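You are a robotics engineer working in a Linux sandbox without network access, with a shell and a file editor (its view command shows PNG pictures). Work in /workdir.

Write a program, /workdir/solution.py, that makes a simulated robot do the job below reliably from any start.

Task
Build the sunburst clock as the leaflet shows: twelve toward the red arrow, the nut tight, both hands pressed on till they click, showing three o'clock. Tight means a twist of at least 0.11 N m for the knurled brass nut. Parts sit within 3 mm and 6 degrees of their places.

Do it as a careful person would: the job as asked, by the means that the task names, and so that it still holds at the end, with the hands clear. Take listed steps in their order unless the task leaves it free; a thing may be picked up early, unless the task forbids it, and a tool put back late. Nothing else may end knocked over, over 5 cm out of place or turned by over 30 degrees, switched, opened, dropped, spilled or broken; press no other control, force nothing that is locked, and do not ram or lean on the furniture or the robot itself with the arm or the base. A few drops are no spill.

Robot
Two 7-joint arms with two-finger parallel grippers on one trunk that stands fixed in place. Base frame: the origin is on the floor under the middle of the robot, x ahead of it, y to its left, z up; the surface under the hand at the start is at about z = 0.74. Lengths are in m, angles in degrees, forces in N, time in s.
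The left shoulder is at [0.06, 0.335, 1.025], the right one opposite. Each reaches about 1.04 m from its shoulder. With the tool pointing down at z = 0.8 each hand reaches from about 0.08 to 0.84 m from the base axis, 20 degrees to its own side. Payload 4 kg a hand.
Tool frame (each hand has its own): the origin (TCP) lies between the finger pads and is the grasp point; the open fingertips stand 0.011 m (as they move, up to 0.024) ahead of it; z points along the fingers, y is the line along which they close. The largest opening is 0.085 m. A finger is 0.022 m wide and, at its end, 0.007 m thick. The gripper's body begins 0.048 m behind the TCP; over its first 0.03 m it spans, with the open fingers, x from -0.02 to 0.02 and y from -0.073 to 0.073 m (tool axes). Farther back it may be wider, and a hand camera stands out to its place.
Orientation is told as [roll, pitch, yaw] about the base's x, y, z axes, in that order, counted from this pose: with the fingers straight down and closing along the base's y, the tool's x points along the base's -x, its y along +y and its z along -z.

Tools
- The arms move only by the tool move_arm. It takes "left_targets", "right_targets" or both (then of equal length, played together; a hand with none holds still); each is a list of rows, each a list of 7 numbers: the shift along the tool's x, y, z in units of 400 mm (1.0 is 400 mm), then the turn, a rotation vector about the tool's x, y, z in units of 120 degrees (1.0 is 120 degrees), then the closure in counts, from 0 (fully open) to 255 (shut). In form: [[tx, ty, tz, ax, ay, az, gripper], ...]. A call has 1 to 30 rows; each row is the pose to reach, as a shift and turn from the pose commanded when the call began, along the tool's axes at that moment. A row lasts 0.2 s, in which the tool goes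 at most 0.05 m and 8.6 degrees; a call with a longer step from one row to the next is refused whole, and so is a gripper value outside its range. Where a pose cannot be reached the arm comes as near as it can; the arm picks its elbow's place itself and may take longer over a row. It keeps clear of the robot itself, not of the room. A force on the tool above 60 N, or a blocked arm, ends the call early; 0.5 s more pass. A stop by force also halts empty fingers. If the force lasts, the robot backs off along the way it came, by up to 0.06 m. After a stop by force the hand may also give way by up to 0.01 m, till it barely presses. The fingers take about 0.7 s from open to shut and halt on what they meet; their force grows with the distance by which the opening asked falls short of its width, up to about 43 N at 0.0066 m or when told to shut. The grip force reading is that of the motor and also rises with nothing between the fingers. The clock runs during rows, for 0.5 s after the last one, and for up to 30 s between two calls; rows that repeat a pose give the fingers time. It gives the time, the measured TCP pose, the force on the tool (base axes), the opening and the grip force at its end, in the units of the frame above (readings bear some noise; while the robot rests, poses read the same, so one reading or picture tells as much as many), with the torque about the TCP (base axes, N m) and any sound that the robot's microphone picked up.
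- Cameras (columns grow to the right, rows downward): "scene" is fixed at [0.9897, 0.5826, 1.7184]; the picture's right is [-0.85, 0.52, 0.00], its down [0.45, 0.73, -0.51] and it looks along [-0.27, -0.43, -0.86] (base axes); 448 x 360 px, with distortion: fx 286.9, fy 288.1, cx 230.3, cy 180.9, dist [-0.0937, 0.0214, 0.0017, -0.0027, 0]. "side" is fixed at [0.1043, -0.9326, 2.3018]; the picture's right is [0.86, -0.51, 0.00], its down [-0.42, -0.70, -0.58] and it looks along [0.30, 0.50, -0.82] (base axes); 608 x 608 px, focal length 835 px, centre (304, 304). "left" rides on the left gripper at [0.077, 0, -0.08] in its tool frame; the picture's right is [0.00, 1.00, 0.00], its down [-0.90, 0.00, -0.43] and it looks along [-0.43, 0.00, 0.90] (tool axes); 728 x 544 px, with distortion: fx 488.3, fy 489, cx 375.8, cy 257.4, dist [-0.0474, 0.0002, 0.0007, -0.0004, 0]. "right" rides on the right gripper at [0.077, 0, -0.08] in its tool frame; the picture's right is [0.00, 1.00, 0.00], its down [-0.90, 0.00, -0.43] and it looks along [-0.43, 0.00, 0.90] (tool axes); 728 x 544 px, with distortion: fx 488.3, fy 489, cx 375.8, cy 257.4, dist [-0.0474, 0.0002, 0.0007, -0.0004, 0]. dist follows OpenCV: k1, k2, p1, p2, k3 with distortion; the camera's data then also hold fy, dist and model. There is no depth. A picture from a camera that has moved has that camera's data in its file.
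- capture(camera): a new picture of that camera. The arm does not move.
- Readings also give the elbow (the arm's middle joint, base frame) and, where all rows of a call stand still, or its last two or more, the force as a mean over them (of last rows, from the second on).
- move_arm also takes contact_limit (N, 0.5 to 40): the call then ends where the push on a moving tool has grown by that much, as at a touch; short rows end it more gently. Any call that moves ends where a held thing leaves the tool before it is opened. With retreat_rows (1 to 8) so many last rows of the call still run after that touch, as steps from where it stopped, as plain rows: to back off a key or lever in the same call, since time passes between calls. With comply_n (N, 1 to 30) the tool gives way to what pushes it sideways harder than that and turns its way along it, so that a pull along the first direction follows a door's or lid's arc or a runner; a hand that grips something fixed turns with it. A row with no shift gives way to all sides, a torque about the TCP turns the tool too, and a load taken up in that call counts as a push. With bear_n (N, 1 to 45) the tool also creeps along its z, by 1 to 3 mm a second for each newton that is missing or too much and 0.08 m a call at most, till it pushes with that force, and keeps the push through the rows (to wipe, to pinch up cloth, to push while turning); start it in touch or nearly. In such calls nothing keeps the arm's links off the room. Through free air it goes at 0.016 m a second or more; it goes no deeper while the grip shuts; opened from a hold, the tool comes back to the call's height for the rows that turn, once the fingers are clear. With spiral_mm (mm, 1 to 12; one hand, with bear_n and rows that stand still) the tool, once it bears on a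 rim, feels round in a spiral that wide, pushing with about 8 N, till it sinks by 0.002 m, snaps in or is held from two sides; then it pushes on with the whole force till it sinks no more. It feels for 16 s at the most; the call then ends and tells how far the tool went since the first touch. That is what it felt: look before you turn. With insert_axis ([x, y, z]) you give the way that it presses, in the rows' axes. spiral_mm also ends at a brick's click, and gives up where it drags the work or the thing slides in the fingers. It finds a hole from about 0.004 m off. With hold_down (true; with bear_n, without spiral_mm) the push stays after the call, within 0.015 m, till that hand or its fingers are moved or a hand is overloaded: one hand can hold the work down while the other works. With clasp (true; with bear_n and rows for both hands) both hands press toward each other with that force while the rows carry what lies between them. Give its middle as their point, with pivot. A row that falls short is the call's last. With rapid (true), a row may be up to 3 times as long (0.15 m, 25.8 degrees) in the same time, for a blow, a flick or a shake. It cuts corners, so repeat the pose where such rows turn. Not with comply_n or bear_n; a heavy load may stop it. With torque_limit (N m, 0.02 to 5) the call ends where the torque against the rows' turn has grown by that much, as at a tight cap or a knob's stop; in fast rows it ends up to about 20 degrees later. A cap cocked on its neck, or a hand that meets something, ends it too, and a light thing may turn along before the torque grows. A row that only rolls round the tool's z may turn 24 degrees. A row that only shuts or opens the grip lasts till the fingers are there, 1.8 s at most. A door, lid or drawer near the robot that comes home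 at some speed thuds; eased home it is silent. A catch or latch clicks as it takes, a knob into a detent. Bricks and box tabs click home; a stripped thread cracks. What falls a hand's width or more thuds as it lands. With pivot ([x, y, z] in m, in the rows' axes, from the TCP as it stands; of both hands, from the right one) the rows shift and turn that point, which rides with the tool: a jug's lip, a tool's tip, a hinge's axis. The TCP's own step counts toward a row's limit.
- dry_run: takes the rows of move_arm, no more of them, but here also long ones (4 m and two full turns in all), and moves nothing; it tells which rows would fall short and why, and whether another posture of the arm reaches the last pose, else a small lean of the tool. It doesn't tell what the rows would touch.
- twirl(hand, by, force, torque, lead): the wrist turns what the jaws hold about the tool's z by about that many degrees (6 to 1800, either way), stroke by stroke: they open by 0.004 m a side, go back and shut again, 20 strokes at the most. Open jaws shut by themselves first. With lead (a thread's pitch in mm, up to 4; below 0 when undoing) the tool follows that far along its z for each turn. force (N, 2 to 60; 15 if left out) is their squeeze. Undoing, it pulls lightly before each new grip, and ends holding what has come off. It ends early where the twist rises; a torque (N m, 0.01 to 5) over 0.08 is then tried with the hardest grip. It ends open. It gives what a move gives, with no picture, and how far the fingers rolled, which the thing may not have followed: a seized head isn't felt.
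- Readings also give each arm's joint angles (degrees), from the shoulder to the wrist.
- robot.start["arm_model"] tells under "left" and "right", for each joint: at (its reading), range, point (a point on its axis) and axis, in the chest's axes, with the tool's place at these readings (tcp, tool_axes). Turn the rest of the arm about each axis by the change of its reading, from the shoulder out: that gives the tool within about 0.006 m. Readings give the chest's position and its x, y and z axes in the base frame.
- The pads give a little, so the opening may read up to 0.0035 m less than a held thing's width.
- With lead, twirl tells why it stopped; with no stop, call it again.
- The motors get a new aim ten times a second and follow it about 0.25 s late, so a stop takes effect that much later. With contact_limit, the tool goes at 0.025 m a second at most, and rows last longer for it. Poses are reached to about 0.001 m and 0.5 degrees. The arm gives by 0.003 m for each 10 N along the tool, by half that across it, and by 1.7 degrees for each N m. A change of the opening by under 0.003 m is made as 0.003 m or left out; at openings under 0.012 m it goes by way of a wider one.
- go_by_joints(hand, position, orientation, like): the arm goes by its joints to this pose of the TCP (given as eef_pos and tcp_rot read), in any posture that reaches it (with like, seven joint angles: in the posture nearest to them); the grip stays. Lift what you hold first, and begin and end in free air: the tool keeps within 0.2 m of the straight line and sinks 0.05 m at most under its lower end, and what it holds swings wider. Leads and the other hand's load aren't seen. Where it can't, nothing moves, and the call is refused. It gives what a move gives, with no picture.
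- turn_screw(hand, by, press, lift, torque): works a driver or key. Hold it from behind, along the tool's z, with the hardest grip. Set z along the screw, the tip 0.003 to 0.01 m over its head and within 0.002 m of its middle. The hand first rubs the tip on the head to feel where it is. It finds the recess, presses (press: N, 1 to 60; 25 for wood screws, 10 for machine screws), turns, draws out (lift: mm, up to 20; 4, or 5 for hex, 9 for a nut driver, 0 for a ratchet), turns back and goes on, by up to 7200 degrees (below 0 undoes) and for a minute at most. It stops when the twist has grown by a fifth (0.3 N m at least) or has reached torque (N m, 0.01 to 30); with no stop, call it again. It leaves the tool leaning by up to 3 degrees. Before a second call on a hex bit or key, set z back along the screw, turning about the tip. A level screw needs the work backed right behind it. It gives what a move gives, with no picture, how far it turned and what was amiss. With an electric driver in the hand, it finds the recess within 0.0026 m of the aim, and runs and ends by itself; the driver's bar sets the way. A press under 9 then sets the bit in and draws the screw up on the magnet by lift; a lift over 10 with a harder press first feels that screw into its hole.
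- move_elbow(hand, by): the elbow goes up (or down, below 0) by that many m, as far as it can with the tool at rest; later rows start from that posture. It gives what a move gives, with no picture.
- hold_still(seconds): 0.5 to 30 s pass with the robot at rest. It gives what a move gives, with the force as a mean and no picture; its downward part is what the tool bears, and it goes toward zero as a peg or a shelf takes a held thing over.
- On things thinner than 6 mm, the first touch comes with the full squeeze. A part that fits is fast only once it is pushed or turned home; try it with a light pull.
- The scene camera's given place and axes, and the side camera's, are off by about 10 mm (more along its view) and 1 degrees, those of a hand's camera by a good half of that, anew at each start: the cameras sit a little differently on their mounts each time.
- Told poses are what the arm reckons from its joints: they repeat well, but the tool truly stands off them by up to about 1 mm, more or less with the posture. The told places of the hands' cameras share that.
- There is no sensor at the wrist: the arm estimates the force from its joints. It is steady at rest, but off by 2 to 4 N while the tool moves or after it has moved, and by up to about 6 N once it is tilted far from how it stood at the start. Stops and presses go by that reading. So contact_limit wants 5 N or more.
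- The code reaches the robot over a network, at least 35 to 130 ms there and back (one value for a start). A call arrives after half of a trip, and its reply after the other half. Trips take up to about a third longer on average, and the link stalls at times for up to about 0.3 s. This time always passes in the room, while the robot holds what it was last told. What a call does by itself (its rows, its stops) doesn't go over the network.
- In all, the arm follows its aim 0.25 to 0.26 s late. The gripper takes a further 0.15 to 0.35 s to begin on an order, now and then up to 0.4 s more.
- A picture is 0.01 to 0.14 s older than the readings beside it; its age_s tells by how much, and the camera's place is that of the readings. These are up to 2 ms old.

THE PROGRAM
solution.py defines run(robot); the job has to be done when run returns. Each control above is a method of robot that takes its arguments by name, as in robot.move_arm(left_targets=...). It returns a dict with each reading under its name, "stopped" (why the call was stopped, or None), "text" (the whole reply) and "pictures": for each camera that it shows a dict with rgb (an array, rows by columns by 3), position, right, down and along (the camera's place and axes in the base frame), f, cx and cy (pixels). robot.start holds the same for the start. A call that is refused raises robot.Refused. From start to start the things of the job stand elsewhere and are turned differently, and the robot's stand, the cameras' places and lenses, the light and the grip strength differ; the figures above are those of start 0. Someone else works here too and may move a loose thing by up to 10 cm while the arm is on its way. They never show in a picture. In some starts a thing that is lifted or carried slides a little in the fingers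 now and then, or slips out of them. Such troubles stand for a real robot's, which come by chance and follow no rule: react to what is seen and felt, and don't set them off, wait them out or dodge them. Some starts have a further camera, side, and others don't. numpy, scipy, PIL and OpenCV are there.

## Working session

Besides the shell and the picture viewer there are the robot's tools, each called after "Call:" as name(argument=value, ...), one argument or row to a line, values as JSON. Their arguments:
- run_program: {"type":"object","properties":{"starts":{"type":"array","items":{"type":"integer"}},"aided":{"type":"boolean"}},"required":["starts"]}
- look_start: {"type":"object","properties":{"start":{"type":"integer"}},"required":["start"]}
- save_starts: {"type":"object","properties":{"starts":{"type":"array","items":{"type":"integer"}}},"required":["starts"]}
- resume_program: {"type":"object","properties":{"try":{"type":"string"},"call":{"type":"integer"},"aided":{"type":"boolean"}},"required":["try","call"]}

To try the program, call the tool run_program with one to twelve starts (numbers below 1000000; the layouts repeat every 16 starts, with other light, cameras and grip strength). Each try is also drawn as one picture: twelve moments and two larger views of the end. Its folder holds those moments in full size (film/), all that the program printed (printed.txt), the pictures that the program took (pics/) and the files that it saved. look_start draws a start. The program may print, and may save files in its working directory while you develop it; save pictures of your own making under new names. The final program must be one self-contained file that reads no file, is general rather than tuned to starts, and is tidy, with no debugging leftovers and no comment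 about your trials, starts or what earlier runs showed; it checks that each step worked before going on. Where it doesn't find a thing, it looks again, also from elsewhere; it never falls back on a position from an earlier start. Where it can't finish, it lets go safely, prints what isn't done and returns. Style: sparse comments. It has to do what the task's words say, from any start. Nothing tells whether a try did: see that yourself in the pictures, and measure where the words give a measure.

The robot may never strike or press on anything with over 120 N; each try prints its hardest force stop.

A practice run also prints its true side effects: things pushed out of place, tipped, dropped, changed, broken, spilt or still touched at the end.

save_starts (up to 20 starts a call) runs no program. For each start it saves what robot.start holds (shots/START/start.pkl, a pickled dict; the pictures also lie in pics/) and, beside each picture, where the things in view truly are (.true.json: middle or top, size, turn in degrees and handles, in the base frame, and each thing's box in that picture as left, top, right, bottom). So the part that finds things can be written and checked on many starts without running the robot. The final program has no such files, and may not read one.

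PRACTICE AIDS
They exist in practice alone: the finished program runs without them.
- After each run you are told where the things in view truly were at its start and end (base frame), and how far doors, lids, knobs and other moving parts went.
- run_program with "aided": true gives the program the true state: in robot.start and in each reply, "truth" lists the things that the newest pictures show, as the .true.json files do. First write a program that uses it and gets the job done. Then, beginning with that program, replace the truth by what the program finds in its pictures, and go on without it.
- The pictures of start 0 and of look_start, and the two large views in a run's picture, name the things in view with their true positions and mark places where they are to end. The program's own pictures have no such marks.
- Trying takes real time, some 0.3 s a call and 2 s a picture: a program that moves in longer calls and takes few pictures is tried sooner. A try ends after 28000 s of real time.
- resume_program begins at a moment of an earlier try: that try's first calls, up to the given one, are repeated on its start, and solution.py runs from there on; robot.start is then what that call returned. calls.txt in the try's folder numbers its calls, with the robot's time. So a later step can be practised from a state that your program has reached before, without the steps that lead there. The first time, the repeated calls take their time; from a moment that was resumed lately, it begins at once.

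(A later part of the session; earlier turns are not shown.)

```bash
cd /workdir; cat src/a_geom.py src/b_view.py
```

```text
"""Builds the sunburst clock. Lengths are in mm and angles in degrees; a pose is a 4x4 matrix."""
import re
from contextlib import suppress
from functools import cached_property

import cv2
import numpy as np
from numpy.linalg import inv, norm
from scipy.ndimage import gaussian_filter1d
from scipy.spatial.transform import Rotation


class Trouble(Exception):
    pass


# ---------------------------------------------------------------- geometry

DOWN = np.diag([1.0, -1.0, -1.0, 1.0])


def wrap(a):
    return (a + 180) % 360 - 180


def sin(a):
    return np.sin(np.radians(a))


def cos(a):
    return np.cos(np.radians(a))


def bearing(v):
    return np.degrees(np.arctan2(v[..., 1], v[..., 0]))


def pose(x=0, y=0, z=0, yaw=0, roll=0, pitch=0):
    """One pose, or an array of them if the arguments are arrays."""
    args = np.stack(np.broadcast_arrays(x, y, z, yaw, roll, pitch), -1).astype(float)
    flat = args.reshape(-1, 6)
    T = np.tile(np.eye(4), (len(flat), 1, 1))
    T[:, :3, :3] = Rotation.from_euler('ZXY', flat[:, 3:], degrees=True).as_matrix()
    T[:, :3, 3] = flat[:, :3]
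    return T.reshape(args.shape[:-1] + (4, 4))


def turned(vector, shift=(0, 0, 0)):
    T = np.eye(4)
    T[:3, :3] = Rotation.from_rotvec(vector, degrees=True).as_matrix()
    T[:3, 3] = shift
    return T


def rotvec(T):
    return Rotation.from_matrix(T[:3, :3]).as_rotvec(degrees=True)


def moved(T, shift):
    T = T.copy()
    T[..., :3, 3] += shift
    return T


def raised(T, dz):
    return moved(T, (0, 0, dz))


def place(T, points):
    return points @ np.swapaxes(T[..., :3, :3], -1, -2) + T[..., None, :3, 3]


def at(T):
    return T[..., :3, 3]


def yaw_of(T):
    return bearing(T[..., :3, 0])


def heading(T):
    """Where the camera side of a tool points, whatever the tool's lean."""
    return np.degrees(np.arctan2(T[..., 1, 0] + T[..., 0, 1], T[..., 0, 0] - T[..., 1, 1]))


def tilt(T):
    return np.degrees(np.arccos(np.clip(np.abs(T[..., 2, 2]), 0, 1)))


def grid(*axes):
    return [a.ravel() for a in np.meshgrid(*axes, indexing='ij')]


def shifts(lengths):
    """Level shifts of each length in 24 directions."""
    length, angle = grid(lengths, range(0, 360, 15))
    return pose(length * cos(angle), length * sin(angle))


def ring(r, z, n=60):
    a = np.arange(n) * 360 / n
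    return np.stack([r * cos(a), r * sin(a), np.full(n, float(z))], -1)


def lathe(*profile):
    return np.vstack([ring(r, z) for r, z in profile])


def rod(*profile):
    return lathe(*profile)[:, [2, 0, 1]]


def box(x, y, z, step=1e9):
    axes = [np.linspace(a, b, int(np.ceil(abs(b - a) / step)) + 1) for a, b in (x, y, z)]
    return np.stack(grid(*axes), -1)


def kite(z, *outline):
    return np.array([(x, s * y, z) for x, y in outline for s in (1, -1)], float)


# ---------------------------------------------------------------- the kit

NAMES = {'long': 'long gold rays', 'short': 'short brown rays', 'dial': 'dial', 'bezel': 'bezel',
         'nut': 'nut', 'red': 'short red hand', 'black': 'long black hand', 'hub': 'hub'}
HUB_RADIUS, HUB_HEIGHT, HOLE_Z, HOLE_DEPTH, PIN_TOP = 70, 38, -10, 27.5, 38
HALF = {'long': 56.5, 'short': 40.5}
HOLES = {'long': (0, 90, 180, -90), 'short': (45, 135, -135, -45)}
RAY_FOR = {hole: kind for kind in HOLES for hole in HOLES[kind]}
SLOTS, REST_Z = (-78, -26, 26, 78), 17.5
SEAT = {'dial': 0, 'bezel': 0, 'nut': 13, 'red': 23, 'black': 31}
LOOSE = {'dial': 0, 'bezel': 0, 'nut': 19, 'red': 24, 'black': 32}  # before screwing or pressing
POINTS_TO = {'dial': 0, 'red': -90, 'black': 0}
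HANDS = 'red', 'black'
WIDTH = {'long': 10.6, 'short': 10.6, 'dial': 35, 'bezel': 13, 'nut': 24, 'red': 14.4, 'black': 14.4}
TIP_FLOOR = {'dial': 5.2, 'bezel': 4.5, 'nut': 1.6, 'red': 2.2, 'black': 2.2}


def ray_shape(half, stick, cap):
    return [(stick, rod((3.8, -half), (5.3, 2 - half), (5.3, half - 13))),
            (cap, rod((6.8, half - 13), (8, half - 11.5), (8, half - 2), (6, half)))]


def rest_shape(half, rails):
    return [('warm', box((-half, half), (-100, 100), (0, 5)))] + \
           [(None, box((u - 3.5, u + 3.5), (-100, 100), (5, 12))) for u in rails] + \
           [(None, box((u - 3.5, u + 3.5), (y - 11.5, y + 11.5), (12, 18))) for u in rails for y in SLOTS]


# Convex pieces with their colours, from the bottom up. A part's x is where its cap, blade, twelve or arrow points.
SHAPES = {
    'hub': [('warm', lathe((70, -20), (70, 0))),
            ('red', kite(0, (52.3, 8.5), (69.3, 0))),
            ('red', kite(0, (27.5, 3), (53, 3))),
            (None, lathe((3.85, 0), (3.85, 22), (1.7, PIN_TOP)))],
    'long': ray_shape(HALF['long'], 'gold', 'white'),
    'short': ray_shape(HALF['short'], 'brown', 'red'),
    'long rest': rest_shape(49, (-37.5, 37.5)),
    'short rest': rest_shape(33, (-22, 22)),
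    'dial': [('white', lathe((56, 0), (56, 3))),
             ('red', kite(3, (44.7, 5.4), (55, 0))),
             ('gold', lathe((17.5, 3), (17.5, 13)))],
    'bezel': [('warm', lathe((69.5, 0), (69.5, 9), (66, 12))), ('gap', ring(57, 5))],
    'nut': [('gold', lathe((12, 0), (12, 8)))],
    'red': [('red', kite(0.8, (6, 1.8), (24, 5.25), (34.5, 0))), ('red', lathe((7.2, 0), (7.2, 8)))],
    'black': [('dark', kite(0.8, (6, 1.5), (35.5, 4), (50.5, 0))), ('dark', lathe((7.2, 0), (7.2, 8)))],
}
ARC = np.vstack([ring(r, z, 24)[:2] for r in (57, 70) for z in (0, 12)])
SOLIDS = {kind: [points for _, points in pieces] for kind, pieces in SHAPES.items()}
SOLIDS['bezel'] = [place(pose(yaw=a), ARC) for a in range(0, 360, 15)]


class Thing:
    def __init__(self, kind, T):
        self.kind, self.T = kind, T
        self.caught = False     # on, under or right beside something else
        self.face_down = False  # T is then the pose of an upright one in its stead

    def solids(self):
        return [place(self.T, points) for points in SOLIDS[self.kind]]

    def points(self):
        points = np.vstack(SOLIDS[self.kind])
        if self.kind in HALF:
            half = HALF[self.kind]
            points = np.vstack([points[::5], box((-half, half), (-3.7, 3.7), (-3.7, 3.7), 8)])
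        return points


# ---------------------------------------------------------------- the gripper

CAMERA, SIGHT = np.array([77.0, 0.0, -80.0]), np.array([-sin(25), 0, cos(25)])
OPEN = 85.2


def tip_z(opening):
    """How far the fingertips stand ahead of the TCP."""
    return np.sqrt(57 ** 2 - (opening / 2 - 6.3) ** 2) - 33


def gripper(opening, step=1e9):
    y, z = opening / 2, tip_z(opening)
    finger = [box((-11, 11), (y, y + 7.5), (z - 38, z), step),
              box((-12, 12), (y + 6, y + 14), (z - 40, z - 9), step),
              box((-14, 14), (y, y + 20), (z - 62, z - 38), 2 * step),
              box((-14, 14), (y + 15, y + 45), (z - 66, z - 44), 2 * step)]
    return finger + [points * (1, -1, 1) for points in finger]


BODY = np.vstack([box((-20, 20), (-73, 73), (-48, -48), 7), ring(44, -78, 40), box((40, 100), (-25, 25), (-62, -62), 7),
                  box((-48, -48), (-25, 25), (-280, -120), 20)])


def hand_points(*openings):
    return np.vstack([points for o in openings for points in gripper(o, 6)] + [BODY])


def fingers_at(z, turn, pitch, opening, back):
    """The pose of a leaning tool whose lowest corner is at that height, set back toward that corner."""
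    return pose(0, 0, z + (11 - back) * sin(abs(pitch)), turn, 0, -pitch) @ DOWN @ pose(back * np.sign(pitch), 0, -tip_z(opening))


def boss_grasp(kind, turn, pitch):
    return fingers_at(TIP_FLOOR[kind], turn, pitch, WIDTH[kind], np.clip(pitch / 2 - 3, 0, 6))


def grasps(kind):
    """Tool poses in the part's frame from which it can be gripped, with a cost for each; makeshifts get it out of a corner."""
    if kind in HALF:
        along = (4, 9, -3, 15) if kind == 'long' else (3, -1, 6, 9, 13)
        usual = grid(along, (0, 180), range(-10, 36, 5), range(-25, 26, 5), (6, 4), 0)
        makeshift = grid(np.arange(4 - HALF[kind], HALF[kind] - 24, 4), (0, 180), (0, 12, 24), (-15, 0, 15), (4, 2), 25)
        u, side, pitch, roll, past, fine = np.hstack([usual, makeshift])
        G = pose(u, 0, 0, side, roll, -pitch) @ DOWN @ pose(z=past - tip_z(WIDTH[kind]))
        return G, fine + side / 30 + np.abs(u - 4) / 8 + (6 - past)
    if kind == 'face down':
        side, turn, pitch = grid((0, 180), (0, -20, 20, -40, 40), (*range(-44, 0, 4), 0, 10, 20))
        return fingers_at(1.5, side + turn, pitch, WIDTH['red'], abs(pitch) / 4.5), abs(turn) / 4
    turn, pitch = grid(range(0, 360, 10), (0, 2, 4, 6, 9, 12, 15, 18, 22, 26, 30, 35, 40))
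    if kind != 'bezel':
        usual = turn, pitch, 0 * turn, 0 * turn, 0 * turn
        makeshift = grid(range(0, 360, 10), (0, 9, 18), (-7, 0, 7), (0, 2.5), 40)
        turn, pitch, aside, up, fine = np.hstack([usual, makeshift])
        return pose(z=up) @ boss_grasp(kind, turn, pitch) @ pose(aside), fine + pitch / 8 + up
    turn, pitch, side = [np.tile(a, 2) for a in (turn, pitch)] + [np.repeat((90, -90), len(turn))]
    steep = pitch > 22  # only good for fetching it nearer
    G = fingers_at(TIP_FLOOR[kind] - 2.5 * steep, side, pitch, WIDTH[kind], 5 * steep)
    return pose(yaw=turn) @ pose(63.2) @ G, pitch / 4 + 40 * steep


GRASPS = {kind: grasps(kind) for kind in [*WIDTH, 'face down']}


class Relief:
    """Heights of what stands on the table, in cells of 1 mm."""
    CORNER, SIZE = np.array([300, -800]), (800, 1600)

    def __init__(self, things, ground):
        solids = [points for thing in things for points in thing.solids()]
        self.z = np.full(self.SIZE, ground, np.float32)
        for points in sorted(solids, key=lambda p: p[:, 2].max()):
            outline = cv2.convexHull(np.round(points[:, 1::-1] - self.CORNER[::-1]).astype(np.int32))
            cv2.fillConvexPoly(self.z, outline, float(points[:, 2].max()))
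        self.grown = {}

    def clearance(self, T, points, margin):
        """The least height of the points over everything within the margin, for each pose."""
        if margin not in self.grown:
            self.grown[margin] = cv2.dilate(self.z, cv2.getStructuringElement(cv2.MORPH_ELLIPSE, (2 * margin + 1,) * 2))
        if T.ndim > 2 and len(T) > 200:
            return np.concatenate([self.clearance(some, points, margin) for some in np.array_split(T, len(T) // 100)])
        P = place(T.astype(np.float32), points.astype(np.float32))
        i, j = [np.clip(P[..., k] - self.CORNER[k] + 0.5, 0, self.SIZE[k] - 1).astype(int) for k in (0, 1)]
        return (P[..., 2] - self.grown[margin][i, j]).min(-1)

    def crowding(self, T, points):
        """No cost with room to spare, an infinite one for a collision."""
        cost = np.where(self.clearance(T, points, 1) < 0.8, np.inf, 0)
        for margin, fine in ((2, 4), (4, 2), (7, 1)):
            free = np.isfinite(cost)
            cost[free] += fine * (self.clearance(T[free], points, margin) < 1.2)
        return cost


# ---------------------------------------------------------------- pictures

def rows(x, ys, z, step):
    return np.vstack([box(x, (y, y), (z, z), step) for y in ys])


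def rings(radii, z, n):
    return np.vstack([ring(r, z, n) for r in radii])


def stick_pattern(colour, half):
    inner = rows((half - 16, 2 - half), (-2.5, 2.5), 0, 6)
    end = rows((3 - half, 7 - half), (-2, 2), 0, 4), rows((-3 - half, -6 - half), (-2, 2), 0, 3)
    return [(colour, inner, rows((3 - half, half - 16), (y,), 0, 6)) for y in (-8.5, 8.5)] + [(colour, *end)]


def rest_pattern(half):
    inner = rows((6 - half, half - 6), (0, -47, 47, -93, 93), 5, half / 2)
    beside = np.vstack([box((half + 7,) * 2, (-95, 95), (5, 5), 13), rows((5 - half, half - 5), (108,), 5, 9)])
    return [('warm', inner, beside * (side, side, 1)) for side in (1, -1)]


def hand_pattern(colour, start, end, flank):
    return [(colour, ring(4.8, 5, 8), ring(11.5, 4, 14)[1:]),
            (colour, rows((start, end), (-1, 1), 0.8, 3), rows((start, end), (-flank, flank), 0.8, 3))]


def cap_pattern(colour, half, step):
    cap, around = [ring(r, 0, 10) + (half - 6.5, 0, 0) for r in (3.5, 13)]
    return colour, cap, np.vstack([around, rows((half - 16, half - 56), (0,), 0, step)])


# For each kind of thing: colours, each with points that have it and points that do not.
PATTERNS = {
    'hub': [('pale', rings((25, 47, 64), -1, 16)[::-1], ring(80, -9, 36)),
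            ('red', rows((32, 62), (0,), 0, 5), rows((32, 62), (-13, 13), 0, 10))],
    'rim': [('pale', rings((61, 66), 0, 24), ring(80, -5, 48))],
    'dial': [('gold', rings((10, 14), 8, 10), ring(25, 5, 16)),
             ('white', ring(30, 3, 16), ring(13, 8, 8)),
             ('red', rows((47, 50), (-1, 1), 3, 3), rows((48, 48), (-11, 11), 3, 1))],
    'bezel': [('braid', rings((61, 66), 6, 24), rings((50, 77), 6, 24))],
    'nut': [('brass', rings((7.5, 9.5), 5, 10), ring(16, 4, 16))],
    'red': hand_pattern('red', 15, 29, 8),
    'black': hand_pattern('dark', 20, 42, 7),
    'long': [*stick_pattern('gold', HALF['long']), cap_pattern('white', HALF['long'], 4)],
    'short': [cap_pattern('red', HALF['short'], 40), *stick_pattern('brown', HALF['short'])],
    'long rest': rest_pattern(49),
    'short rest': rest_pattern(33),
}
FLANKS = {'long': PATTERNS['long'][:2], 'short': PATTERNS['short'][1:3]}
ENDS = {'long': [('gold', rows((38, 42), (-2, 2), 0, 1), rows((45, 49), (-2, 2), 0, 1))], 'short': PATTERNS['short'][:1]}
MOUNTED = {**PATTERNS, 'black': hand_pattern('ink', 20, 42, 7)}
ANY_TURN = np.arange(0, 360, 4.0)
# The step and the turns of a search, and the score that is enough.
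SEARCH = {'hub': (6, ANY_TURN, 0.3), 'long rest': (6, ANY_TURN[:45], 0.35), 'short rest': (6, ANY_TURN[:45], 0.35),
          'dial': (3, ANY_TURN, 0.4), 'bezel': (3, [0], 0.5), 'long': (2.5, ANY_TURN, 0.4), 'short': (2, ANY_TURN, 0.4),
          'nut': (2, [0], 0.85), 'red': (1.5, ANY_TURN, 0.6), 'black': (2, ANY_TURN, 0.68)}
WORK_AREA = (430, 1000), (-650, 650)
FLAT = (5, 5, 0, 5, 0, 0)  # how far a pose may stray in x, y, z, yaw, roll and pitch


def ramp(x, low, high):
    return np.clip((x - low) / (high - low), 0, 1)


class Camera:
    def __init__(self):
        self.error = np.zeros(6)  # of its mount: shift and turn
        self.tint = None          # the colour that the table has in its pictures
        self.dazzled = False


class View:
    """A hand camera's picture, freed from distortion."""

    def __init__(self, picture, camera, tool, opening):
        self.K = np.array([[picture['f'], 0, picture['cx']], [0, picture.get('fy', picture['f']), picture['cy']], [0, 0, 1]])
        self.rgb = cv2.undistort(np.array(picture['rgb'], np.uint8), self.K, np.array(picture.get('dist', np.zeros(5)), float))
        self.camera, self.tool, self.opening = camera, tool, opening
        self.told = np.eye(4)
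        self.told[:3, :3] = Rotation.from_matrix(np.array([picture[k] for k in ('right', 'down', 'along')]).T).as_matrix()
        self.told[:3, 3] = place(tool, CAMERA[None])[0]
        if camera.tint is None:
            colours = np.log(cv2.blur(np.float32(self.rgb), (7, 7)) + 8).reshape(-1, 3)
            tint = colours[np.argsort(colours[:, 0] - colours[:, 2])[len(colours) // 20:len(colours) // 3]].mean(0)
            camera.dazzled = float(np.mean(self.rgb[..., 2] > 250)) > 0.3
            if camera.dazzled:  # the grey fingers still show the cast
                tint = np.median(colours[~self.open_area().ravel()], 0) + (-0.12, 0, 0.12)
            camera.tint = np.float32(tint - tint.mean())

    @property
    def T(self):
        return self.told @ turned(self.camera.error[3:], self.camera.error[:3])

    def pixel(self, points, T=np.eye(4)):
        M = (self.K @ (inv(self.T) @ T)[..., :3, :]).astype(np.float32)
        h = M[..., :3] @ points.T.astype(np.float32) + M[..., 3:]
        return np.swapaxes(h[..., :2, :] / np.maximum(h[..., 2:, :], 1), -1, -2)

    def scale(self, T):
        """Pixels to the millimetre at a pose."""
        return self.K[0, 0] / max((inv(self.T) @ T)[2, 3], 50)

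    def slide(self, T, z):
        """Moves a pose along the line of sight to a height, or to each of several."""
        sight = at(T) - at(self.T)
        return pose(*np.moveaxis(at(T) + np.multiply.outer(z - T[2, 3], sight / sight[2]), -1, 0), yaw_of(T))

    def pick(self, image, uv):
        u, v = [np.clip(uv[..., k] + 0.5, 0, image.shape[1 - k] - 1).astype(np.int32) for k in (0, 1)]
        return image[v, u]

    @cached_property
    def layers(self):
        rgb = np.float32(self.rgb)
        r, g, b = np.moveaxis(np.log(cv2.GaussianBlur(rgb, (0, 0), 0.8) + 8) - self.camera.tint, -1, 0)
        rg, gb, light = r - g, g - b, (r + g + b) / 3
        shade = cv2.morphologyEx(cv2.blur(light, (7, 7)), cv2.MORPH_CLOSE, np.ones((75, 75))) - light
        grain = np.sqrt(np.abs(cv2.cornerMinEigenVal(light, 9)))
        bleached = ramp(rgb[..., 1] - rgb[..., 2], 6, 20) * (rgb[..., 1] > 247)
        red, gold, grey = ramp(rg - gb, 0.15, 0.45), ramp(gb - rg, 0.25, 0.45), ramp(rg + gb, 0.55, 0.4)
        warm = np.maximum(ramp(gb, 0.17, 0.29), bleached) * (1 - red)
        dark = ramp(shade + 2 * np.clip(rg + gb, 0, 0.15), 0.35, 0.6) * grey
        layers = {'red': red, 'gold': gold, 'dark': dark, 'warm': warm, 'braid': warm * ramp(grain, 0.02, 0.045),
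                  'pale': np.maximum(warm, ramp(rgb[..., 0], 245, 252) * (1 - red)),   # wood, even where it is washed out
                  'brass': warm + gold,
                  'brown': 5 * ramp(rg + gb, 0.4, 1.4) * (1 - red) * (1 - gold),  # only its contrast tells it from wood
                  'ink': 2 * ramp(shade + 0.3 * self.camera.dazzled, 0.3, 1.3) * grey,  # darker than a shadow on the dial
                  'white': ramp(rg + gb, 0.08, 0.18) * grey * (1 - dark), 'table': ramp(rg + gb, 0.17, 0.11)}
        return {colour: np.uint8(50 * layer) for colour, layer in layers.items()}

    def share(self, colour):
        """How much each pixel has of a colour; 1 is plenty."""
        return self.layers[colour] / np.float32(50)

    def contrast(self, colour, uv):
        """Values at these pixels that are higher for the colour than for its surroundings."""
        rgb = np.float32(cv2.remap(self.rgb, np.float32(uv), None, cv2.INTER_LINEAR))
        r, g, b = np.moveaxis(rgb * np.exp((-0.12, 0, 0.14) - self.camera.tint), -1, 0)
        return {'warm': r - b, 'gap': b - r, 'gold': g - b, 'red': r - g, 'brown': -b, 'dark': -g, 'white': np.minimum(r, b),
                'shiny': rgb / 2, 'bore': rgb / 2}[colour]  # these two may differ in any way

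    def open_area(self, covers=()):
        """The pixels that show neither the fingers nor any of these solids."""
        hidden = np.pad(np.zeros(np.subtract(self.rgb.shape[:2], 4), np.uint8), 2, constant_values=1)
        for points in [place(self.tool, finger) for finger in gripper(self.opening)] + list(covers):
            uv = self.pixel(points)
            if np.abs(uv).max() < 1e4:
                cv2.fillConvexPoly(hidden, cv2.convexHull(np.round(uv).astype(np.int32)), 1)
        return cv2.dilate(hidden, np.ones((5, 5))) == 0

    def match(self, pattern, poses, covers=(), turns=np.eye(4)[None]):
        """How well the picture agrees with the pattern at each pose and each turn of it, from 0 to about 1."""
        seen = self.open_area(covers)
        score = np.ones(len(poses) * len(turns), np.float32)
        for colour, *sets in pattern:
            image = np.dstack([self.share(colour) * seen, seen])
            left = np.flatnonzero(score > 0.1)
            for chosen in np.array_split(left, len(left) // 5000 + 1):
                T = poses[chosen // len(turns)] @ turns[chosen % len(turns)]
                inner, outer = [self.pick(image, self.pixel(points, T)).mean(1) + (0, 1e-6) for points in sets]
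                contrast = inner[:, 0] / inner[:, 1] - outer[:, 0] / outer[:, 1]
                score[chosen] *= np.interp(contrast, (0, 1, 3), (0, 1, 1.1)) * ramp(np.minimum(inner, outer)[:, 1], 0.1, 0.6)
        return score * (score > 0.1)

    def best(self, pattern, poses, covers=()):
        poses = poses.reshape(-1, 4, 4)
        score = self.match(pattern, poses, covers)
        good = poses[score >= 0.97 * score.max()]
        return score.max(), good[norm(good - good.mean(0), axis=(1, 2)).argmin()]

    def search(self, kind, z, covers=(), area=WORK_AREA, strictness=1):
        """Scores and poses of the things of a kind that seem to lie at that height."""
        step, turns, enough = SEARCH[kind]
        enough *= strictness
        colour, inner, _ = PATTERNS[kind][0]
        x, y = grid(*[np.arange(*span, step) for span in area])
        uv = self.pixel(np.c_[x, y, np.full(len(x), z + inner[0, 2])])
        hit = self.pick(self.share(colour) * self.open_area(covers), uv) > 0.6
        spots, turns = pose(x[hit], y[hit], z), pose(yaw=turns) @ pose(*-inner[0, :2])
        score = self.match(PATTERNS[kind], spots, covers, turns).reshape(len(spots), len(turns))
        found = []
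        while len(found) < 6 and score.size and score.max() > enough / 2:
            i, j = np.unravel_index(score.argmax(), score.shape)
            first = spots[i] @ turns[j]
            T = self.refine(SHAPES[kind], first, FLAT, covers)
            found.append((max(score[i, j], *self.match(PATTERNS[kind], T[None], covers)), T))
            i, j = np.nonzero(score)
            score[i, j] *= norm(at(spots)[i] + at(turns)[j] - at(first), axis=1) > 6 * step
        return [(score, T) for score, T in found if score > enough]

    def edges(self, pieces, T, width, covers=()):
        """For each piece: the points of its outline that are in sight, their normals, and the edges near them."""
        for k, (colour, points) in enumerate(pieces):
            if colour is None:
                continue
            uv = self.pixel(points, T)
            hull = cv2.convexHull(np.ascontiguousarray(uv), returnPoints=False)[:, 0]
            hull = np.r_[hull, hull[0]]
            sides = np.diff(uv[hull], axis=0)
            length = np.r_[0, np.cumsum(norm(sides, axis=1))]
            along = np.arange(0, length[-1], max(2.5, length[-1] / 200))
            P = np.stack([np.interp(along, length, axis) for axis in points[hull].T], -1)
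            tangent = sides[np.searchsorted(length, along, 'right') - 1]
            tangent /= norm(tangent, axis=1)[:, None]
            normal = tangent[:, ::-1] * (1, -1)

            offsets = np.arange(-width - 2, width + 2.1, 0.5)
            lines = self.pixel(P, T)[:, None] + offsets[:, None] * normal[:, None]
            profile = sum(self.contrast(colour, lines + s * tangent[:, None]) for s in (-1, 0, 1)) / 3
            fall = -2 * gaussian_filter1d(profile, 1.6, axis=1, order=1, mode='nearest')
            fall = norm(fall, axis=2) if fall.ndim == 3 else fall
            others = [place(T, p) for j, (c, p) in enumerate(pieces) if j > k or j < k and c == colour]
            seen = self.pick(self.open_area([*covers, *others]), lines)
            i, j = np.arange(len(P)), (fall * seen)[:, 4:-4].argmax(1) + 4
            a, b, c = fall[i, j - 1], fall[i, j], fall[i, j + 1]
            edge = lines[i, j] + normal * (0.25 * (a - c) / np.minimum(a - 2 * b + c, -1e-6))[:, None]
            edge[(b < a) | (b < c) | (b < 3) | ~seen[i, j]] = np.nan
            yield np.c_[P, normal, edge][seen[:, len(offsets) // 2]]

    def agreement(self, pieces, T, covers=()):
        """For each piece in sight, the share of its outline along which an edge runs."""
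        near = 0.6 * self.scale(T)
        return [np.mean(norm(self.pixel(e[:, :3], T) - e[:, 5:], axis=1) < near)
                for e in self.edges(pieces, T, 2 * near, covers) if len(e) > 25] or [0]

    def refine(self, pieces, T, spread, covers=(), reach=4, pivot=None):
        """The pose near T at which the outline fits best; it strays along and about the axes of the pivot."""
        pivot = T if pivot is None else pivot

        def scene(x):
            return [(self, pieces, pivot @ pose(*x) @ inv(pivot) @ T)]

        widths = np.geomspace(max(reach * self.scale(T), 3), 2.5, 3)
        return scene(adjust(scene, np.array(spread), widths, covers))[0][2]


def adjust(scene, spread, widths, covers=()):
    """Fits outlines to edges. scene(x) lists views with pieces and poses; spread is how far x is likely to stray."""
    x = np.zeros(len(spread))
    for width in widths:
        found = [np.vstack(list(view.edges(pieces, T, width, covers))) for view, pieces, T in scene(x * spread)]
        found = [e[np.isfinite(e[:, 5])] for e in found]

        def misses(x):
            return np.concatenate([((view.pixel(e[:, :3], T) - e[:, 5:]) * e[:, 3:5]).sum(1)
                                   for (view, _, T), e in zip(scene(x * spread), found)])

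        for _ in range(4):
            miss = misses(x)
            J = np.stack([(misses(x + 0.02 * e) - miss) / 0.02 for e in np.eye(len(x))], 1)
            JW = J.T / (1 + (miss / max(width / 4, 0.7)) ** 2) * min(1, 30 * len(found) / max(len(miss), 1))
            x = x - np.linalg.solve(JW @ J + np.eye(len(x)), JW @ miss + x)
    return x * spread


def locate(views, kind, table, covers, area):
    """The pose, at any height and slant, on which views from several sides agree; None if there is none."""
    seeds = [view.slide(T, table + np.arange(65.0)) for view in views for z in (5, 40)
             for _, T in view.search(kind, table + z, covers, area, 0.5)]
    if not seeds:
        return None
    seeds = np.concatenate(seeds)
    x = np.c_[at(seeds), yaw_of(seeds), np.zeros((len(seeds), 2))]
    spread = np.array([2, 2, 2, 5 * (len(SEARCH[kind][1]) > 1), 8 * (kind not in HALF), 8])
    chance = np.random.default_rng(0)
    for shake in np.geomspace(1, 0.2, 10):
        x = np.vstack([x, chance.choice(x, 3000) + chance.normal(0, shake * spread, (3000, 6))])
        score = np.mean([view.match(PATTERNS[kind], pose(*x.T), covers) for view in views], 0)
        x = x[np.argsort(norm(x[:, 4:], axis=1) / 300 - score)[:150]]

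    def fit(roll):
        start = pose(*x[0]) @ pose(z=0.8 + 5 * abs(sin(roll)), roll=roll) @ pose(z=-0.8)
        T = start @ pose(*adjust(lambda d: [(view, SHAPES[kind], start @ pose(*d)) for view in views], spread / 2, (8, 5, 3), covers))
        return np.mean([np.mean(view.agreement(SHAPES[kind], T, covers)) for view in views]), T

    agreement, T = max(map(fit, (0, 180, 90, -90) if kind in HANDS else (0,)), key=lambda found: found[0])
    return T if agreement > 0.36 else None


def calibrate(views, hub):
    """Finds the errors of the cameras' mounts, and with them the hub's true place."""
    cameras = list({view.camera: None for view in views})

    def scene(x):
        own = dict(zip(cameras, x[1:].reshape(-1, 8)))
        for camera in cameras:
            camera.error = own[camera][2:]
        return [(view, SHAPES['hub'][:1], moved(hub, (*own[view.camera][:2], x[0]))) for view in views]

    spread = np.array([20] + [20, 20, 7, 7, 7, 0.6, 0.6, 0.6] * len(cameras))
    return scene(adjust(scene, spread, (50, 30, 12, 6, 3)))[0][2]
```

```bash
cd /workdir; cat src/c_arm.py src/d_bench.py
```

```text
# ---------------------------------------------------------------- the arms

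STILL = np.zeros(6)


def counts(opening):
    return int(np.clip(255 * (1 - opening / OPEN), 0, 255))


class Link:
    """Passes calls on to the robot, keeps the newest readings and listens for a part that snaps on or pops off."""

    def __init__(self, robot):
        self.robot, self.reply, self.sound = robot, robot.start, None

    def call(self, name, **arguments):
        try:
            self.reply = getattr(self.robot, name)(**arguments)
        except self.robot.Refused as refusal:
            raise Trouble(f'{name} was refused: {refusal}')
        if heard := re.search(r'heard:.*(snap|pop)', self.reply['text']):
            self.sound = heard[1]
        return self.reply


class Arm:
    def __init__(self, link, name):
        self.link, self.name = link, name
        self.side = 1 if name == 'left' else -1
        start = link.robot.start
        model = start['arm_model'][name]
        joints = 1000 * (np.array(model['point'] + [model['tcp']]) @ start['chest axes'] + start['chest position'])
        self.shoulder = joints[1]
        self.span = norm(joints[3] - joints[1]) + norm(joints[5] - joints[3])
        self.wrist = norm(joints[7] - joints[5])
        self.rest_pose = pose(400, 520 * self.side, 1020, 25 * self.side) @ DOWN
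        self.camera = Camera()
        self.closure = 0
        self.held = self.hold = None
        self.slips = []  # where a part left the fingers
        self.parked = False

    def read(self, name):
        return np.array(self.link.reply[f'{self.name}_{name}'], float)

    @property
    def tool(self):
        roll, pitch, yaw = self.read('tcp_rot')
        return pose(*1000 * self.read('eef_pos'), yaw, 0, pitch) @ pose(roll=roll) @ pose(yaw=180) @ DOWN

    @property
    def opening(self):
        return 1000 * float(self.read('opening'))

    def to_wrist(self, T):
        return at(T) - self.wrist * T[..., :3, 2] - self.shoulder

    def strain(self, T):
        """How awkward tool poses are; infinite where they are out of reach."""
        wrist = self.to_wrist(T)
        slack = self.span - norm(wrist, axis=-1)
        twist = np.abs(wrap(heading(T) - bearing(wrist)))
        cost = np.maximum(22 - slack, 0) / 8 + np.maximum(twist - 110, 0) / 25 + (tilt(T) / 14) ** 2
        return np.where((slack < 7) | (slack > 400) | (twist > 158), np.inf, cost)

    def reachable(self, T, slack=10):
        """The pose, leaned outward as far as it has to be."""
        for _ in range(60):
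            wrist = self.to_wrist(T)
            if norm(wrist) < self.span - slack:
                break
            lean = turned(np.array([wrist[1], -wrist[0], 0]) / norm(wrist[:2]))
            T = moved(lean @ moved(T, -at(T)), at(T))
        return T

    def path(self, start, goal, step, turn=8.0):
        """Poses along a straight way; the tool turns the way that its last joint allows."""
        last_joint = -self.side * self.read('joint angles')[6]
        ends = []
        for T, twist in ((start, last_joint), (goal, 0)):
            near = bearing(self.to_wrist(T)) + twist
            yaw = near + wrap(heading(T) - near)
            ends.append(np.r_[at(T), yaw, rotvec(T @ inv(pose(yaw=yaw) @ DOWN))[:2]])
        way = ends[1] - ends[0]
        n = int(max(norm(way[:3]) / step, norm(way[3:]) / turn)) + 1
        return np.array([turned((*s[4:], 0), s[:3]) @ pose(yaw=s[3]) @ DOWN
                         for s in np.linspace(ends[0], ends[1], n + 1)[1:]])

    def play(self, steps, closures=None, **options):
        """Plays steps (shift and turn in the tool's axes) and tells why they were stopped, if they were."""
        closures = closures or [self.closure] * len(steps)
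        rows = [[*map(float, np.r_[step[:3] / 400, step[3:] / 120]), c] for step, c in zip(steps, closures)]
        stopped = self.link.call('move_arm', **{f'{self.name}_targets': rows}, **options)['stopped']
        self.closure, self.parked = closures[-1], False
        if self.held and self.opening < WIDTH[self.held.kind] - 5:
            lost, self.held = self.held, None
            self.slips.append(at(self.tool))
            raise Trouble(f'a part slipped from the fingers ({NAMES[lost.kind]})')
        return stopped

    def move(self, goal, step=45, settle=0, **options):
        """Goes straight to the goal and tells whether something stopped it."""
        for _ in range(12):
            start = self.tool
            path = self.path(start, goal, min(step, 30) if self.held else step)
            steps = [np.r_[at(D), rotvec(D)] for D in inv(start) @ path[:20]]
            last = len(path) <= 20
            stopped = self.play(steps + steps[-1:] * (settle if last else 0), **options)
            if stopped or last:
                return bool(stopped)
        return True

    def arc(self, axis, by, n):
        """So many steps that turn the tool about an upright axis."""
        start = self.tool
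        angles = np.linspace(0, by, n + 1)[1:]
        if tilt(start) < 1:
            return [np.array([0, 0, 0, 0, 0, -a]) for a in angles]
        way = inv(start) @ pose(*axis[:2], 0, angles) @ pose(*-axis[:2]) @ start
        return [np.r_[at(D), a * start[2, :3]] for a, D in zip(angles, way)]

    def go(self, goal, **options):
        """A move through free air, which has to arrive."""
        for _ in range(3):
            stopped = self.move(goal, **options)
            miss = inv(self.tool) @ goal
            if norm(at(miss)) < 3 and norm(rotvec(miss)) < 2:
                return
            if stopped and norm(self.read('contact_force')) > 15:
                break
        raise Trouble(f'the {self.name} arm did not get where it was sent')

    def rise(self, dz):
        self.go(self.reachable(raised(self.tool, dz), 5), step=20)

    def grip(self, opening):
        if counts(opening) != self.closure:
            self.play([STILL], [counts(opening)])

    def bear(self, force, rows, **options):
        """Pushes straight down with that force."""
        down = [float(v) for v in -self.tool[2, :3]]
        self.play([STILL] * rows, bear_n=force, insert_axis=down, **options)

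    def ease_off(self):
        """Takes back the push that stays after bearing, without lifting."""
        start = self.tool
        for _ in range(5):
            force = self.read('contact_force')[2]
            if force < 5 or self.tool[2, 3] > start[2, 3] + 1:
                break
            self.move(raised(self.tool, 0.55 * force), step=4, settle=1)

    def raise_elbow(self):
        if abs(self.read('joint angles')[2]) > 25:
            self.link.call('move_elbow', hand=self.name, by=0.2)

    def look(self):
        picture = self.link.robot.capture(camera=self.name)['pictures'][self.name]
        return View(picture, self.camera, self.tool, self.opening)

    def aim(self, point, target, yaw, pitch=0):
        """A pose in reach that brings a point of the tool's frame to the target."""
        T = pose(yaw=yaw, pitch=-pitch) @ DOWN
        for _ in range(6):
            T = self.reachable(moved(T, target - place(T, point[None])[0]), 15)
        return T


# ---------------------------------------------------------------- what is where

KIT = {'long rest': 1, 'short rest': 1, 'dial': 1, 'bezel': 1, 'long': 4, 'short': 4, 'nut': 1, 'red': 1, 'black': 1}
DROOP = 3.3  # of a ray in its hole


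def hanging(hole):
    """The pose of a fitted ray in the hub's frame."""
    return pose(yaw=hole) @ pose(HUB_RADIUS - HOLE_DEPTH / 2, 0, HOLE_Z, pitch=DROOP) @ pose(HALF[RAY_FOR[hole]] - HOLE_DEPTH / 2)


DRUM = lathe((72, -20), (72, 10))  # the hub with the bezel
SUNBURST = [(colour, place(hanging(hole), points)) for hole, kind in RAY_FOR.items() for colour, points in SHAPES[kind][:1]]
SPOKES = [('gold', *[np.vstack([place(pose(yaw=hole), rows((80, 140), ys, -14, 10)) for hole in HOLES['long']])
                     for ys in ((-3, 3), (-8.5, 8.5))])]
SLEEVE = [('white', ring(2.75, 31))]
CLOSE_UP = {**SHAPES, 'nut': [('shiny', SHAPES['nut'][0][1]), ('bore', ring(5, 8))]}


class Bench:
    def __init__(self):
        self.table = 740.0
        self.hub = None
        self.loose = []    # what lies about, the rays' rests included
        self.fitted = {}   # what sits on the hub: rays by the angle of their hole, other parts by kind
        self.used = set()  # the holes that a ray went into; one that lies under its hole looks much the same
        self.fast = set()  # what has been pushed, screwed or pressed home
        self.ghosts = []   # what seemed to lie somewhere and was not there at a closer look
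        self.taken = set()  # the kinds that have been in the fingers
        self.bare = np.zeros(Relief.SIZE, bool)

    def home(self, key):
        if key in SEAT:
            return self.hub.T @ pose(z=(SEAT if key in self.fast else LOOSE)[key], yaw=POINTS_TO.get(key, 0))
        return self.hub.T @ pose(yaw=key) @ pose(HUB_RADIUS - HOLE_DEPTH + HALF[RAY_FOR[key]], 0, HOLE_Z)

    def misfit(self, key):
        """A fitted part's pose, counted from its place."""
        return inv(self.home(key)) @ self.fitted[key].T

    def relief(self, *without, more=(), ground=0):
        things = [self.hub, *self.loose, *self.fitted.values(), *more]
        return Relief([t for t in things if t and t not in without], self.table + ground)

    def backdrop(self):
        """Heights of whatever stands behind the bare table, taken to slope back as the leaflet does."""
        x = np.arange(Relief.SIZE[0], dtype=np.float32)[:, None]
        foot = (x * self.bare).max(0)
        return np.clip(1.45 * (x - foot), 0, 265) * (foot > 400)

    def lying(self, kind):
        return [t for t in self.loose if t.kind == kind]

    def beneath(self, things, margin):
        """The loose parts over which these things would stand."""
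        roof = Relief(things, 0)
        return [t for t in self.loose if t.kind in WIDTH and roof.clearance(np.eye(4), place(t.T, t.points()) * (1, 1, 0), margin) < 0]

    def lacking(self, kind):
        return KIT[kind] - sum(t.kind == kind for t in [*self.loose, *self.fitted.values()])

    def in_slot(self, T):
        for rest in self.lying('long rest') + self.lying('short rest'):
            x, y, _ = at(inv(rest.T) @ T)
            if abs(x) < 20 and np.abs(np.subtract(SLOTS, y)).min() < 9 and abs(sin(yaw_of(T) - yaw_of(rest.T))) < 0.12:
                return True
        return False

    def covers(self, *without):
        """The known solids that could be mistaken for a part; a part may lie on the flat ones."""
        return [points for t in [self.hub, *self.fitted.values(), *self.loose] if t not in without and 'rest' not in t.kind
                for points in t.solids()[t.kind in ('hub', 'dial'):]]

    def sightings(self, views, kind, *without, area=WORK_AREA):
        """Poses of the unknown things of a kind that the views show, taken to lie flat, the surest first."""
        covers = self.covers(*without)
        if 'rest' in kind:
            covers += [t.solids()[0] for t in (self.hub, *self.lying('long rest'))]
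        found = [(score - norm(at(view.T) - at(T)) / 3000, view, T) for view in views
                 for score, T in view.search(kind, self.table + REST_Z * (kind in HALF), covers, area)]
        poses = []
        for _, view, T in sorted(found, key=lambda f: -f[0]):
            if kind in HALF and not self.in_slot(T):
                T = view.refine(SHAPES[kind], view.slide(T, self.level(kind)), FLAT, covers)
            if all(norm((at(T) - at(other))[:2]) > 12 for other in poses):
                poses.append(T)
        return poses

    def level(self, kind):
        """The height of a part that lies on the bare table."""
        return self.table + 6.7 * (kind in HALF)

    def near_others(self, thing, margin):
        return self.relief(thing).clearance(thing.T, thing.points(), margin) < -4

    def find_fallen(self, views, kind, point):
        """Finds a part that may lie on or under others, or face down."""
        alike = [points for t in [*self.fitted.values(), *self.loose] for points in t.solids()[2 * (t.kind == 'dial'):]
                 if t.kind == kind or (t.kind, kind) == ('dial', 'nut')]
        T = locate(views, kind, self.table, alike, [(c - 170, c + 170) for c in point[:2]])
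        if T is None:
            return None
        thing = Thing(kind, T)
        if T[2, 2] < 0:
            thing.T, thing.face_down = T @ pose(z=8, roll=180), True
        flat = thing.T[2, 3] < self.level(kind) + 2.5 and tilt(T) < 12
        if flat:
            thing.T = pose(*at(thing.T)[:2], self.level(kind), yaw_of(T))
        thing.caught = not flat or thing.face_down or self.near_others(thing, 12)
        return thing

    def take_stock(self, views):
        self.loose = []
        for kind in KIT:
            if self.lacking(kind):
                poses = [T for T in self.sightings(views, kind)
                         if all(ghost.kind != kind or norm(at(ghost.T) - at(T)) > 15 for ghost in self.ghosts)]
                self.loose += [Thing(kind, T) for T in poses[:self.lacking(kind)]]
        for view in views:
            self.note_bare(view)

    def note_bare(self, view):
        table = cv2.medianBlur(np.uint8(view.share('table') > 0.5), 21) & view.open_area()
        H = view.K @ (inv(view.T) @ pose(*Relief.CORNER, self.table))[:3, [1, 0, 3]]
        self.bare |= cv2.warpPerspective(table, H, Relief.SIZE[::-1], flags=cv2.WARP_INVERSE_MAP | cv2.INTER_NEAREST) > 0

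    def bare_length(self, lane):
        """How far the bare table reaches along the x of a pose."""
        strip = np.array([rows((0, 200), (y,), 0, 1) for y in range(-8, 9, 4)])
        i, j = np.round(place(lane, strip)[..., :2] - Relief.CORNER).astype(int).T
        return max(np.flatnonzero(self.bare[i, j].mean(1) > 0.7), default=0)

    def find_again(self, view, thing, within):
        """Updates the pose of a loose thing and tells whether the view shows it."""
        area = [(c - within - 70, c + within + 70) for c in at(thing.T)[:2]]
        near = [T for T in self.sightings([view], thing.kind, thing, area=area) if norm((at(T) - at(thing.T))[:2]) < within]
        if near:
            T = min(near, key=lambda T: norm(at(T) - at(thing.T))) if thing.kind in HALF else near[0]
            thing.T = pose(*at(T), yaw_of(thing.T)) if thing.kind in ('nut', 'bezel') else T
        return bool(near)

    def check_clock(self, view):
        """Sees where the hub stands and what sits on it, and tells which of the fitted parts the view lacks."""
        before = self.hub.T
        score, T = view.best(PATTERNS['rim'], before @ pose(*grid(*[np.arange(-100, 101, 2)] * 2)))
        if score < 0.3:
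            raise Trouble('the hub is not where it was')
        turns = T @ pose(yaw=np.arange(-40, 40.1, 0.5))
        if 'dial' in self.fitted:  # it hides the arrow
            T = view.refine(SUNBURST, view.best(SPOKES, turns)[1], FLAT, [place(T, DRUM)])
            self.hub.T = view.refine(SHAPES['dial'][2:], T, (3, 3, 0, 0, 0, 0))
            if 'black' not in self.fitted:
                self.hub.T = view.refine(SLEEVE, self.hub.T, (1, 1, 0, 0, 0, 0), reach=1.5)
        else:
            self.hub.T = view.refine(SHAPES['hub'], view.best(PATTERNS['hub'][1:], turns)[1], FLAT)
        for thing in self.fitted.values():
            thing.T = self.hub.T @ inv(before) @ thing.T
        missing = set()
        for key in [*self.used, 'dial', 'bezel', 'red', 'black']:
            sure = key in SEAT and key in self.fast or key == 'dial' and 'nut' in self.fitted
            T = self.see_ray(view, key) if key in RAY_FOR else self.see_part(view, key, sure)
            if T is not None:
                self.fitted[key] = Thing(RAY_FOR.get(key, key), T)
            elif key in self.fitted and not sure:
                missing.add(key)
        return missing

    def see_ray(self, view, hole):
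        kind, drum = RAY_FOR[hole], [place(self.hub.T, DRUM)]
        score, T = view.best(FLANKS[kind], self.hub.T @ pose(yaw=np.arange(-2, 2.1, 0.5)) @ hanging(hole), drum)
        if score < 0.25:
            return None
        score, capped = view.best(ENDS[kind], T @ pose(np.arange(-5, 26.0)), drum)
        if score < 0.4:
            return self.fitted[hole].T if hole in self.fitted else None
        return view.refine([piece for piece in SHAPES[kind] if piece[0] != 'white'], capped, (2, 1, 0, 1, 0, 0), drum)

    def see_part(self, view, kind, sure):
        if kind == 'bezel':
            score, T = view.best(PATTERNS[kind], self.home(kind) @ pose(*grid(*[np.arange(-6, 7)] * 2)))
            return view.refine(SHAPES[kind][:1], T, (3, 3, 0, 0, 0, 0)) if score > 0.4 else None
        above = [points for key, t in self.fitted.items() if SEAT.get(key, 0) > SEAT[kind] for points in t.solids()]
        poses = self.home(kind) @ pose(*grid((-1, 0, 1), (-1, 0, 1), 0, np.arange(0, 360, 2)))
        score, T = view.best(MOUNTED[kind][-1:] if sure else MOUNTED[kind], poses, above)
        return view.refine(SHAPES[kind], T, (1, 1, 0, 3, 0, 0), above, reach=2) if score > 0.45 else None

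    def find_held(self, view, kind, hold):
        """The pose of a held part in the tool's frame; None if it has slid too far to go on with."""
        pieces = CLOSE_UP[kind]
        T = max((view.tool @ pose(x) @ hold for x in sorted(np.arange(-10, 10.1, 0.5), key=abs)),
                key=lambda T: np.mean(view.agreement(pieces, T)))
        grip = view.tool @ pose(z=tip_z(view.opening) - 5)
        T = view.refine(pieces, T, (2, 0.7, 0.7, 1.5, 0.5, 1.5), pivot=grip, reach=2)
        change = inv(view.tool @ hold) @ T
        judge = max if view.camera.dazzled else min  # glare can swallow a white piece
        if judge(view.agreement(pieces, T)) > 0.4 and norm(at(change)) < 6 and tilt(change) < 4:
            slide = at(inv(view.tool) @ T) - at(hold)  # the pads fix the rest better than the picture does
            return moved(hold, slide * (1, 0, 0)) @ pose(yaw=yaw_of(change) * (kind in POINTS_TO))
```

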